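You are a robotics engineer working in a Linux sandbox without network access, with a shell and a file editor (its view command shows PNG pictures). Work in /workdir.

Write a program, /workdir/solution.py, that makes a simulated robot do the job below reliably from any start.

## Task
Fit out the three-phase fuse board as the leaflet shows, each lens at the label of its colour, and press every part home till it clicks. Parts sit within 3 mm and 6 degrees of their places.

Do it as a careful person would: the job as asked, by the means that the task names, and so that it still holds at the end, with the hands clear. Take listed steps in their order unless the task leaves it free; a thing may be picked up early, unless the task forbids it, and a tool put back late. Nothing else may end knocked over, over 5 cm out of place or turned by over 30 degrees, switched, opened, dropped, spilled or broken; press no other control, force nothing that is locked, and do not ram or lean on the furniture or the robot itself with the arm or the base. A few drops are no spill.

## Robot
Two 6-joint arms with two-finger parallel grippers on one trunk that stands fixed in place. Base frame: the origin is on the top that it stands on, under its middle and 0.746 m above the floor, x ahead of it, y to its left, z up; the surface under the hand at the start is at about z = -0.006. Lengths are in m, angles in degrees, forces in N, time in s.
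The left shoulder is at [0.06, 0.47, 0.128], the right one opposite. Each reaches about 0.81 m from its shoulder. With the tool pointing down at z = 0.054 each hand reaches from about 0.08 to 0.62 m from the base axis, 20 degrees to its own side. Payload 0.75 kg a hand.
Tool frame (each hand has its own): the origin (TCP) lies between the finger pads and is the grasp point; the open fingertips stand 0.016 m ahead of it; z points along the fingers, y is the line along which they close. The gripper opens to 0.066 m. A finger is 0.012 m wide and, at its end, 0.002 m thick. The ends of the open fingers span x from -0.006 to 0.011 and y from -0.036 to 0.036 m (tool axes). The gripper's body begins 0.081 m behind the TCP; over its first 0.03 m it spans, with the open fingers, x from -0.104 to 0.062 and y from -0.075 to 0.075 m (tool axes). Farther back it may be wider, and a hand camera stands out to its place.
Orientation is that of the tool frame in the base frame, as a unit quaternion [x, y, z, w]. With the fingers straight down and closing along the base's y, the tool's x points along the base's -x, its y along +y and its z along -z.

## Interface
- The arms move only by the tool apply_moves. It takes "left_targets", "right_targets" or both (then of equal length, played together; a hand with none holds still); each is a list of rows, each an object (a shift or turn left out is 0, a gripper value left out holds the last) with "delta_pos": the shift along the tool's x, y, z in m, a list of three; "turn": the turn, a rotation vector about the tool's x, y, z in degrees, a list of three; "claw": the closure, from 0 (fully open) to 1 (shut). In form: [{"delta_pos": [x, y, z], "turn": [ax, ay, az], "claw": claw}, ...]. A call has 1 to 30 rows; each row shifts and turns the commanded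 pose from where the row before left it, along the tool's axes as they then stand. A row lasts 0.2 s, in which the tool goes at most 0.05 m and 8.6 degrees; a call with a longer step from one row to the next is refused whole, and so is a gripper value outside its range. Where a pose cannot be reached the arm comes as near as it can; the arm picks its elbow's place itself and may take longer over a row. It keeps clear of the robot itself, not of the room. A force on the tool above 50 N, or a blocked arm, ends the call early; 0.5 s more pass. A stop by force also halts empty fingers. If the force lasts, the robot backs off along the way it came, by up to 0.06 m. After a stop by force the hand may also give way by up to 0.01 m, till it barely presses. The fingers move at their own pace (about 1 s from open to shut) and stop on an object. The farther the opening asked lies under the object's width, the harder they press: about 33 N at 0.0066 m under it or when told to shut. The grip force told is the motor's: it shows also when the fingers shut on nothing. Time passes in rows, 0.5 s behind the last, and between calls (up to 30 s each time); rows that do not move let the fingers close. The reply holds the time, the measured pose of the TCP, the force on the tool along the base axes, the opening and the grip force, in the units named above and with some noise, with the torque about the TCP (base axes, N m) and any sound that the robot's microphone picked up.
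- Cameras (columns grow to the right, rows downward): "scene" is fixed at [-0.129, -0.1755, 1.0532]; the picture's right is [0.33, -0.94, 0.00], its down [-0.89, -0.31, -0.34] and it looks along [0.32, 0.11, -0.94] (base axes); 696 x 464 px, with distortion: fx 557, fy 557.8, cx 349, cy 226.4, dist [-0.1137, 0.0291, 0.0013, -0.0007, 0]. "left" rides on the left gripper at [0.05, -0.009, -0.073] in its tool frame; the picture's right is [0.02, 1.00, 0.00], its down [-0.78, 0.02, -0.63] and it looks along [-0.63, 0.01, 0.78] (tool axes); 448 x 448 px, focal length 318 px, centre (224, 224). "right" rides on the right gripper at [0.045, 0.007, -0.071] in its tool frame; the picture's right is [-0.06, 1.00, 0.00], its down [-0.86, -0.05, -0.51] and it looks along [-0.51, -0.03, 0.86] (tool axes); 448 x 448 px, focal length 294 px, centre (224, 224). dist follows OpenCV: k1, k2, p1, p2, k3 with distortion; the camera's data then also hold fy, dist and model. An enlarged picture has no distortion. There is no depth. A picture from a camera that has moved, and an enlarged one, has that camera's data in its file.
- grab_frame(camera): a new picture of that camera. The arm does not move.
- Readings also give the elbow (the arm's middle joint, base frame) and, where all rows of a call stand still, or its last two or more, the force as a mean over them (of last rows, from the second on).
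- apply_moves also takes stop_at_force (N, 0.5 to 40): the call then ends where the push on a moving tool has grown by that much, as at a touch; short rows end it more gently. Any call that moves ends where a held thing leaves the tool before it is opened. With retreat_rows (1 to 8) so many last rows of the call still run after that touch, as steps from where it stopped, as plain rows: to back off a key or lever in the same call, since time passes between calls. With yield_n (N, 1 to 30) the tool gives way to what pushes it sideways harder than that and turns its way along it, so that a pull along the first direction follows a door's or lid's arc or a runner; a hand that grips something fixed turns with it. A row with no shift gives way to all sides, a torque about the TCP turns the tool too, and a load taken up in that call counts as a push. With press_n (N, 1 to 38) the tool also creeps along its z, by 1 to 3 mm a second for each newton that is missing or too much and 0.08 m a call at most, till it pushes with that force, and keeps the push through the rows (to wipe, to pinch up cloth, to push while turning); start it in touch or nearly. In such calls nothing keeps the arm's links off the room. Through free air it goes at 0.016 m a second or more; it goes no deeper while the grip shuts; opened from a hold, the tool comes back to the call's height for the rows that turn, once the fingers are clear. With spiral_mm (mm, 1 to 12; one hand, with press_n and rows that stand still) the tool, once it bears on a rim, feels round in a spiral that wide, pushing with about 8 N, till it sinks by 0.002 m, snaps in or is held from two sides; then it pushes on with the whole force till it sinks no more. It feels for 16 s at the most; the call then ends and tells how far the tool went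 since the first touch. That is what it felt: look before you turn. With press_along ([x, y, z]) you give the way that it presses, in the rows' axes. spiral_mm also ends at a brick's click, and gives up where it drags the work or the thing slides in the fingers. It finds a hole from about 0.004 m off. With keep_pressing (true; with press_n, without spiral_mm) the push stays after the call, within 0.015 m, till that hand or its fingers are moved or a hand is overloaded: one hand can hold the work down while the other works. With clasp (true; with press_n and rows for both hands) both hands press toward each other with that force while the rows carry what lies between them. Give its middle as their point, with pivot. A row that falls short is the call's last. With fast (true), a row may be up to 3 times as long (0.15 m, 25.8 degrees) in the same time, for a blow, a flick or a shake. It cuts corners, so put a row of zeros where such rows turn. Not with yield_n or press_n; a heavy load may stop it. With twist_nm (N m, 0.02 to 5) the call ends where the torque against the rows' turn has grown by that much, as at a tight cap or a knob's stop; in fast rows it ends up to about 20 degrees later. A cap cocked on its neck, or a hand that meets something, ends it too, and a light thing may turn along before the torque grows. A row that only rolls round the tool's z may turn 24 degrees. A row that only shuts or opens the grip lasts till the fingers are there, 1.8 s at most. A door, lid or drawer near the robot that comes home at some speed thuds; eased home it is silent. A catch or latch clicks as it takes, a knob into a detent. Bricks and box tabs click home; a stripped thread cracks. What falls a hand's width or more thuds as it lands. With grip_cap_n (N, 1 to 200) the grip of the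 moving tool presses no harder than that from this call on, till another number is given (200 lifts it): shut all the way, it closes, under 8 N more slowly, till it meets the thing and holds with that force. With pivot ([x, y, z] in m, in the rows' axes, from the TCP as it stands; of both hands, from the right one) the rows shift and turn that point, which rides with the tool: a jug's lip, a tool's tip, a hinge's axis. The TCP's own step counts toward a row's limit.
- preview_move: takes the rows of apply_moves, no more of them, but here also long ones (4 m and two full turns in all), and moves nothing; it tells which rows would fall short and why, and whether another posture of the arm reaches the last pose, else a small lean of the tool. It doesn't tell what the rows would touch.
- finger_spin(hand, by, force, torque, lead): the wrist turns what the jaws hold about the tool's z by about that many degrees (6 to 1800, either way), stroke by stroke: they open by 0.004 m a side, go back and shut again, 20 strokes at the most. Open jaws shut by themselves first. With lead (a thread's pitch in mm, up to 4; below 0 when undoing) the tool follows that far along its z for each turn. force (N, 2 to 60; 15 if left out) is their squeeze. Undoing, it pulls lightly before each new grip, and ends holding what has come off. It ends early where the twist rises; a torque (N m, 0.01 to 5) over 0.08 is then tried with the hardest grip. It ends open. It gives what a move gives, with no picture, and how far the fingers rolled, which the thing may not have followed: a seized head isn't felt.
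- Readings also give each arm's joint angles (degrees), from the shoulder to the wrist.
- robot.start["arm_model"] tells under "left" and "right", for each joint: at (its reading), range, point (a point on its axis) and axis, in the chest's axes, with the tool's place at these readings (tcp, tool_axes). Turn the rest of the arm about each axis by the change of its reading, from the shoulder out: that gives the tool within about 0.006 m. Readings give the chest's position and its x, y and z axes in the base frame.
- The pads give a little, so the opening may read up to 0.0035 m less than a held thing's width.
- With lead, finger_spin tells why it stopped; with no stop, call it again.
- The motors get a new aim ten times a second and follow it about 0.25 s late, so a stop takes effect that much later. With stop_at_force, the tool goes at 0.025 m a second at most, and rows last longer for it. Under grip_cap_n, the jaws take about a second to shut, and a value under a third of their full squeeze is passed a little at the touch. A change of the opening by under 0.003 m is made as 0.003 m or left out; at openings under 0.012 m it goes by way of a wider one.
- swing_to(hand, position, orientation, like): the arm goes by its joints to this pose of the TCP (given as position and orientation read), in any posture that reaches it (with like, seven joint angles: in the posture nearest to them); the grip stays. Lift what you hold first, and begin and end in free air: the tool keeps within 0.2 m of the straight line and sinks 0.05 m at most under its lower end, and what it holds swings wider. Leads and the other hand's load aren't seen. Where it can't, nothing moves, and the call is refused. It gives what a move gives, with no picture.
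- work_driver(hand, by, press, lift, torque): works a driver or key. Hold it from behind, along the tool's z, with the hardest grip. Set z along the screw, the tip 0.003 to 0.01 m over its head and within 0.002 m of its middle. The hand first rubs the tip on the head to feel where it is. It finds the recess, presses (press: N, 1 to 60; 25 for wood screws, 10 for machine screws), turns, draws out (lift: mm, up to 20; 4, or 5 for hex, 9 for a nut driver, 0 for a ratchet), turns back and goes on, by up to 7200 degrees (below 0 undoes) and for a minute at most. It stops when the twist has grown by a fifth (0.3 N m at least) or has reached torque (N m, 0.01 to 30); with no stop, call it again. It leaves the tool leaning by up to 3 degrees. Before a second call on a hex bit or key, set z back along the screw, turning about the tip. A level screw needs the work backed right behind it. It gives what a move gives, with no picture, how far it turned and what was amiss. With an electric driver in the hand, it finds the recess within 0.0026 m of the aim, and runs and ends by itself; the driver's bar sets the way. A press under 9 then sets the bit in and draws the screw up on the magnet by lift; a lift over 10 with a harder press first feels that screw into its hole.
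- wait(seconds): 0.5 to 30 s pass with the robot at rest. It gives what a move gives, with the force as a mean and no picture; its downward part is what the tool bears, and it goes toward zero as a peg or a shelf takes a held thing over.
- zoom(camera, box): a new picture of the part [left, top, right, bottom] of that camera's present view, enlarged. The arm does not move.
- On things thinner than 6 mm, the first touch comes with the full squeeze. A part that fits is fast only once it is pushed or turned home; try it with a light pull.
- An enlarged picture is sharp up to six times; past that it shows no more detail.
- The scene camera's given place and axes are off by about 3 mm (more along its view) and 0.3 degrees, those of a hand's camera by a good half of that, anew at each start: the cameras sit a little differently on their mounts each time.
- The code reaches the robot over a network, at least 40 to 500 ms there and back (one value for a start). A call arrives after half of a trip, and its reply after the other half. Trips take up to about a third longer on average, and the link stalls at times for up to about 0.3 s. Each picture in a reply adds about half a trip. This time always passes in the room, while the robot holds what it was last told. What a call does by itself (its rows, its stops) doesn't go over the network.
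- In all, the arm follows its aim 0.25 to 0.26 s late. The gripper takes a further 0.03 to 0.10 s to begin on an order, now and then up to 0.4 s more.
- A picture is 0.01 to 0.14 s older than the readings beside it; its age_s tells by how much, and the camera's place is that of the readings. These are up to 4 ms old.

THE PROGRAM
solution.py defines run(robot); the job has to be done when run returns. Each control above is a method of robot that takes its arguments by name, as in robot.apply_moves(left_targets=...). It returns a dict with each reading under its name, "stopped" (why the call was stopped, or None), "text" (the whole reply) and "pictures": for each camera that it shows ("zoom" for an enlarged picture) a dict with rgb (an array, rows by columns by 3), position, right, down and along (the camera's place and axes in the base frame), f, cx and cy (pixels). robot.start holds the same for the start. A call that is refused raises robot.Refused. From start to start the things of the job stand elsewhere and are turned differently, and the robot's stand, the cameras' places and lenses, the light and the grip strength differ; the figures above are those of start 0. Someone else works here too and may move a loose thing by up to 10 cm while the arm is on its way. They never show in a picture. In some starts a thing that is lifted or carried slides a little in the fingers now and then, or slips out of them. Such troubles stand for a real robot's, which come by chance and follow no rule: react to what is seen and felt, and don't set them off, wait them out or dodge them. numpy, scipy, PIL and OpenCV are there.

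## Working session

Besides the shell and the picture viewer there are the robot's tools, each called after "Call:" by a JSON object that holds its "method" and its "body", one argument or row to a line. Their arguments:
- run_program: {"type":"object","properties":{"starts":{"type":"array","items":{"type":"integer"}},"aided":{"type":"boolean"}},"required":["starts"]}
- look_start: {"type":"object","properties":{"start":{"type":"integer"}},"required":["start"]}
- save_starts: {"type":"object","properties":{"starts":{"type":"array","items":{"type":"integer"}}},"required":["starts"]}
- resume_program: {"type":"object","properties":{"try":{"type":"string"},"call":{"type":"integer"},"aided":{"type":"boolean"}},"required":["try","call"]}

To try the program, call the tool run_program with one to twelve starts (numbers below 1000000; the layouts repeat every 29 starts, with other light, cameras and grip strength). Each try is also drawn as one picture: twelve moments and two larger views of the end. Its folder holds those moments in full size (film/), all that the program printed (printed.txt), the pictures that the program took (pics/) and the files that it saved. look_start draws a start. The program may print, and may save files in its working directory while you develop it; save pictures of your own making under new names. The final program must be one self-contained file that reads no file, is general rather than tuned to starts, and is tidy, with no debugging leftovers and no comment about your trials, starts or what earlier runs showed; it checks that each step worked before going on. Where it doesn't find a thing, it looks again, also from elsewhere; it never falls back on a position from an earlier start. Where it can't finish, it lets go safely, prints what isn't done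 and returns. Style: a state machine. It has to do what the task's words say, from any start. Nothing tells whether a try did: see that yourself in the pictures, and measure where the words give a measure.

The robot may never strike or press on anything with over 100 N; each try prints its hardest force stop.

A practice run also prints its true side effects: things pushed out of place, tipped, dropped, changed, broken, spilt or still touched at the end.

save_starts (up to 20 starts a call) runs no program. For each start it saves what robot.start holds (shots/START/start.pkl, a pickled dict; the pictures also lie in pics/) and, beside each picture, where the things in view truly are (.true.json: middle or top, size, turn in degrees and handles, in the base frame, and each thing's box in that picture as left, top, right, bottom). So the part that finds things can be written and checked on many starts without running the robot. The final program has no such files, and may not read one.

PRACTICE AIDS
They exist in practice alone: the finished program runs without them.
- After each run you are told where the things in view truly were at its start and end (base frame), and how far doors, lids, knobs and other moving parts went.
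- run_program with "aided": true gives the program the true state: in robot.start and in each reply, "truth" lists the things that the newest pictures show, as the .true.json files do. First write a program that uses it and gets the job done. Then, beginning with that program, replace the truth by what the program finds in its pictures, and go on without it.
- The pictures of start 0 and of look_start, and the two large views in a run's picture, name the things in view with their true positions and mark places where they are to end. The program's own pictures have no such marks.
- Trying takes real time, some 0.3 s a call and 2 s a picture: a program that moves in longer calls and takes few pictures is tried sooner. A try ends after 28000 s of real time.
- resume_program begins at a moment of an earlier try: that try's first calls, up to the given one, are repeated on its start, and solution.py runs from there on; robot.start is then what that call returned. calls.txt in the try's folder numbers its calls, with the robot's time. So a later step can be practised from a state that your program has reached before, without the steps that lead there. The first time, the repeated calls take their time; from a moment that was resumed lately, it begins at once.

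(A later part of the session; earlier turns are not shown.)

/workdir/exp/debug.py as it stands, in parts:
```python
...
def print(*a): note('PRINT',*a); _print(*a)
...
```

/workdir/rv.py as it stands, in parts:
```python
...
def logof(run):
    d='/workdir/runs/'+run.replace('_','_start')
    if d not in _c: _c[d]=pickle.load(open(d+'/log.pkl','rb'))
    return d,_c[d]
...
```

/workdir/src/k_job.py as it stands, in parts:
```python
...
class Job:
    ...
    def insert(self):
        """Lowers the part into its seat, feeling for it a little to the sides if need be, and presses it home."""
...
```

View /workdir/tmp/m.png

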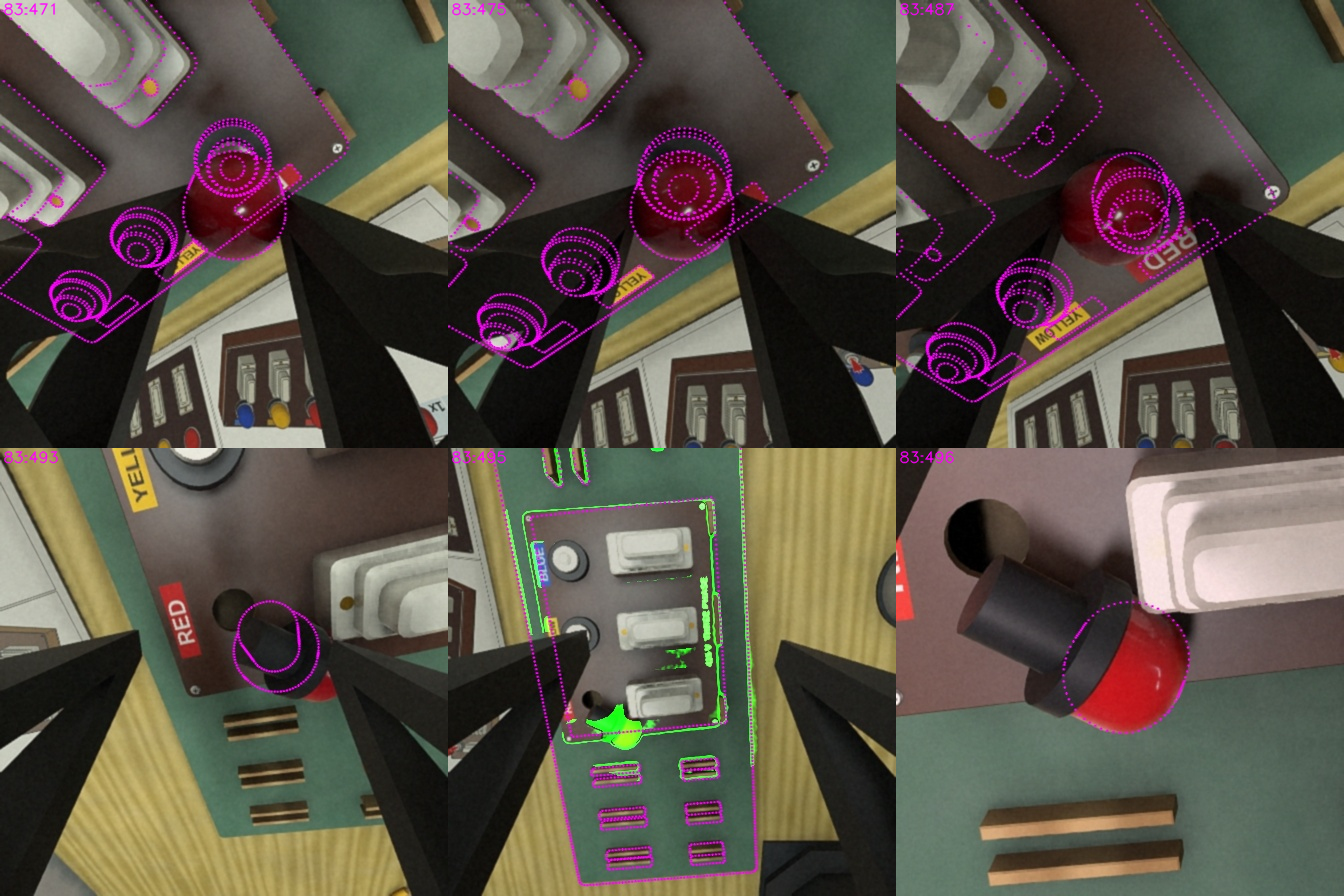

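```bash
cd /workdir && cat > exp/calls.py <<'EOF'
import sys; sys.path.insert(0,'/workdir')
from rv import *
d,L=logof(sys.argv[1])
for n in range(int(sys.argv[2]),int(sys.argv[3])+1):
    name,kw,r=L['log'][n-1]
    side='left' if 'left_targets' in kw or 'left' in (kw.get('hand'),kw.get('camera')) else 'right'
    if side+'_position' not in r: print(n,name); continue
    rows=kw.get(side+'_targets',[])
    print(n,name[:5],side[0],len(rows),np.round(np.sum([x['delta_pos'] for x in rows],0)*1000,1) if rows else '',[round(66*(1-x['claw']),1) for x in rows if 'claw' in x],'p',np.round(np.array(r[side+'_position'])*1000,1),'F',r[side+'_force'],'M',r[side+'_torque'],'op',round(r[side+'_opening']*1000,1),r[side+'_gripper_force'],[l[:40] for l in r['text'].split('\n') if l.startswith(('heard','stopped'))])
EOF
python3 exp/calls.py 022_83 480 491; python3 exp/calls.py 022_83 73 77
```

```text
480 apply l 1 [ 0.1 -0.5  3.9] [] p [390.7 121.   81.2] F [2.6, -0.6, 5.8] M [0.12, 0.1, -0.1] op 29.7 33.4 []
481 apply l 1 [-0.4  3.4 -0.1] [] p [390.8 121.   81.1] F [-0.7, 0.4, 8.4] M [0.24, 0.04, 0.05] op 29.7 32.7 []
482 apply l 1 [ 4.4  3.5 10.2] [] p [390.8 121.1  80.8] F [-0.1, -0.7, 14.9] M [0.06, -0.07, 0.14] op 29.7 33.4 []
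483 apply l 1 [ 3.3  2.8 13.5] [] p [390.3 121.   79.7] F [1.1, -3.7, 26.8] M [0.26, -0.08, 0.06] op 29.7 33.0 ['heard: snap']
484 apply l 2 [ -6.3  -4.8 -19.7] [] p [390.3 121.1  79.8] F [-6.0, 5.3, 7.3] M [0.29, -0.5, 0.03] op 29.7 33.1 []
485 apply l 2 [0 0 0] [42.7] p [394.4 126.   79.6] F [3.2, -1.8, 1.0] M [0.13, 0.01, -0.05] op 42.5 0.1 []
486 apply l 6 [ -4.5   3.8 -67.6] [] p [385.6 124.7 106.5] F [-0.4, -3.8, -18.5] M [0.0, -0.24, 0.03] op 42.9 1.5 []
487 grab_frame
488 apply l 2 [0 0 0] [53.9] p [389.6 127.8 108.9] F [5.6, -5.7, -14.5] M [0.19, -0.17, -0.03] op 54.1 0.6 []
489 apply l 4 [  5.   -2.5 -14.2] [] p [389.5 127.7 137.6] F [0.2, -0.8, -5.5] M [-0.03, -0.05, -0.03] op 53.9 0.1 ['heard: pop']
490 apply l 4 [  5.2  -3.4 -33.5] [] p [387.6 129.4 174.3] F [5.4, -5.4, -1.2] M [0.06, 0.05, -0.03] op 53.9 0.0 []
491 swing l 0  [] p [386.4 130.2 175.9] F [-7.8, 7.1, -3.6] M [-0.11, 0.0, -0.02] op 53.9 0.0 []
73 apply l 3 [-0.6 -1.1  6.3] [] p [449.8 343.4  44.2] F [2.0, -0.4, 2.0] M [0.08, 0.05, -0.02] op 46.0 0.0 []
74 apply l 4 [0.1 0.8 6.9] [] p [447.9 341.   36.9] F [1.6, 0.9, 3.7] M [0.06, 0.11, 0.04] op 46.0 0.0 []
75 apply l 2 [0 0 0] [0.0] p [447.4 340.   36.7] F [2.8, 0.2, 4.4] M [0.03, 0.1, 0.07] op 34.3 33.4 []
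76 apply l 6 [  1.7  13.1 -57.5] [] p [446.3 340.7  81.3] F [-2.6, 0.7, -0.7] M [0.03, -0.12, -0.02] op 0.0 24.3 ['stopped in row 6 (left hand): the held t']
77 apply l 2 [0 0 0] [11.0] p [446.6 340.3  81.3] F [0.1, 0.1, 0.3] M [0.1, 0.08, 0.0] op 11.0 0.1 []
```

```bash
cd /workdir && grep -nE "^  (board|verify|inspect)" runs/022_start92/log.txt | tail -22; grep -nE "^  (board|verify|inspect)" runs/022_start83/log.txt | tail -12; ls runs/022_start92/film
```

```text
382:  board 0.83 1394.9 [0.04 0.61 -0.61] [0.03 0.21 0.03]
384:  board 0.78 1420.4 [0.80 0.82 -0.49] [0.17 -0.02 0.00]
395:  board 0.86 2064.3 [-0.0 1.1 -0.5] [0.04 0.19 0.03]
396:  verify carrier True 0.6
415:  board 0.89 1751.7 [-0.3 0.8 -1.1] [0.42 0.49 0.02]
417:  board 0.84 1629.8 [-0.4 0.8 -1.1] [0.29 0.46 0.04]
429:  board 0.87 2260.6 [-0.3 0.7 -1.3] [0.42 0.64 0.05]
430:  verify carrier True 0.59
476:  board 0.86 2802.0 [-1.0 1.1 -0.5] [-0.17 0.41 0.05]
478:  board 0.9 2180.7 [-0.90 0.96 -0.53] [-0.20 0.42 0.09]
489:  board 0.82 2170.8 [-1.8 0.4 7.2] [0.1 -2.2 -0.5]
490:  verify lens True 1
508:  board 0.78 2283.9 [-2.6 -0.2 7.1] [0.3 -2.2 -0.9]
510:  board 0.83 2115.3 [-2.3 0.0 6.3] [0.2 -2.9 -0.7]
519:  board 0.9 2131.1 [-2.5 -0.2 6.4] [0.2 -3.6 -0.7]
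520:  verify lens True 1
538:  board 0.82 1889.4 [-1.2 0.5 8.0] [0.8 -2.7 -0.7]
540:  board 0.84 1572.5 [-1.0 0.5 7.7] [0.6 -3.1 -0.6]
550:  board 0.92 1581.3 [-1.3 0.5 7.4] [0.4 -3.6 -0.3]
551:  verify lens True 0.97
554:  board 0.84 3018.4 [-2.2 -0.0 5.8] [-0.2 -3.3 -0.4]
555:  inspect [1.00 1.00 1.00 0.67 0.66 0.37]
561:  board 0.47 3226.5 [1.0 -2.5 0.5] [-2.8 -1.0 -0.5]
570:  board 0.66 2938.3 [-0.2 -0.6 6.6] [-0.2 -3.6 -0.3]
572:  board 0.67 2742.6 [-0.2 -0.7 6.2] [-0.2 -4.1 -0.3]
584:  board 0.83 2512.3 [-0.3 -1.0 6.5] [-0.2 -4.0 -0.4]
585:  verify lens False 1
587:  board 0.65 2777.4 [0.2 -0.2 10.0] [1.1 -0.8 0.0]
595:  board 0.66 2782.8 [0.2 0.3 8.0] [0.8 -1.8 -0.1]
596:  verify lens True 1
614:  board 0.62 2753.9 [-1.3 -2.5 15.4] [2.2 0.0 0.8]
616:  board 0.53 2449.7 [-1.8 -2.3 14.9] [1.8 -0.3 0.9]
627:  board 0.79 2606.4 [0.8 0.8 6.6] [-0.0 -3.9 0.6]
628:  verify lens True 0.99
00_0s.png
01_29s.png
02_62s.png
03_88s.png
04_114s.png
05_171s.png
06_215s.png
07_305s.png
08_378s.png
09_468s.png
10_642s.png
11_685s.png
```

View /workdir/runs/022_start92/film.png

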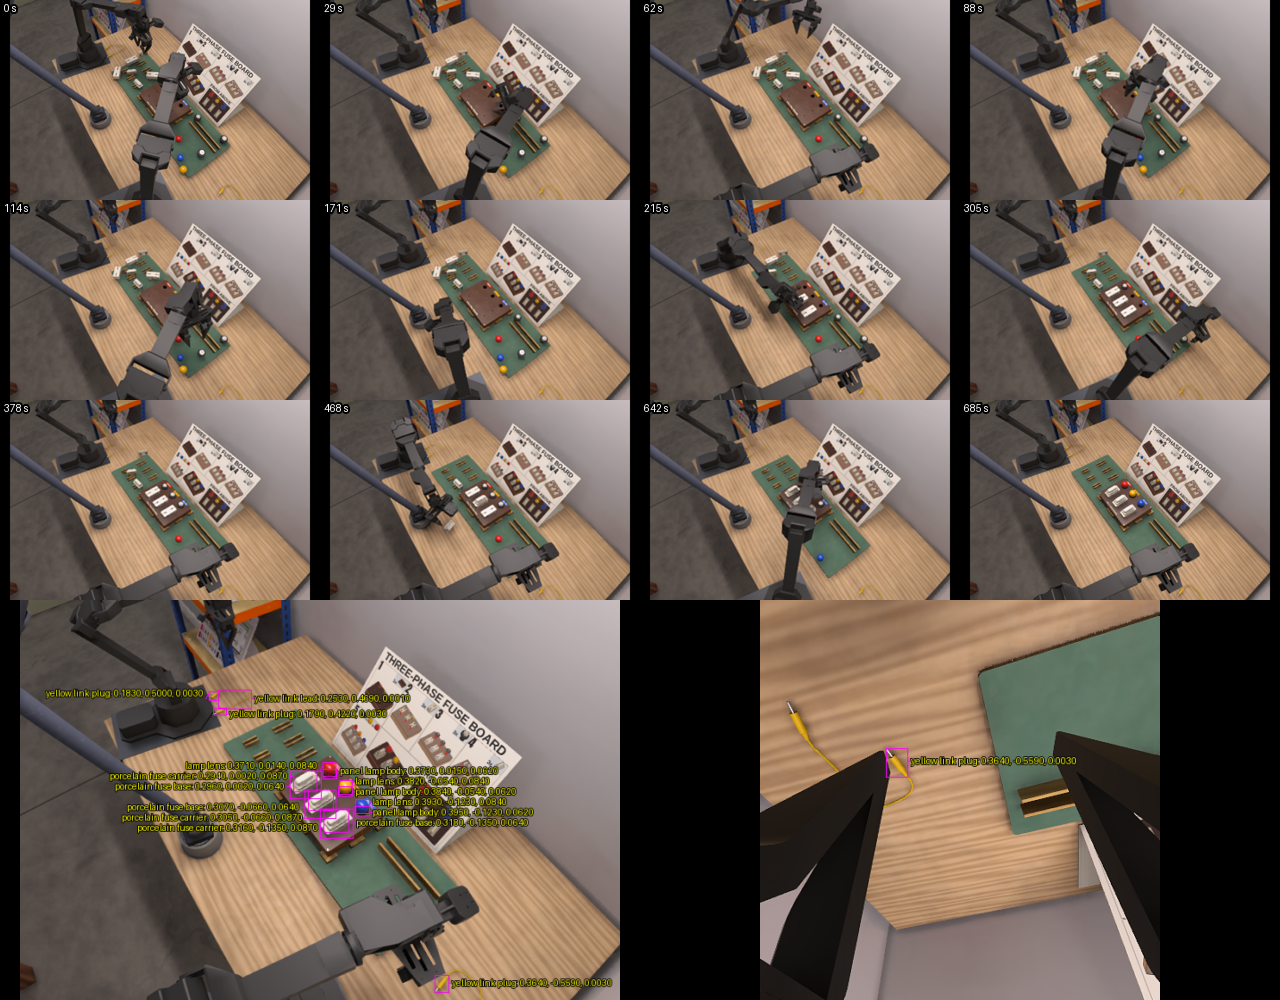

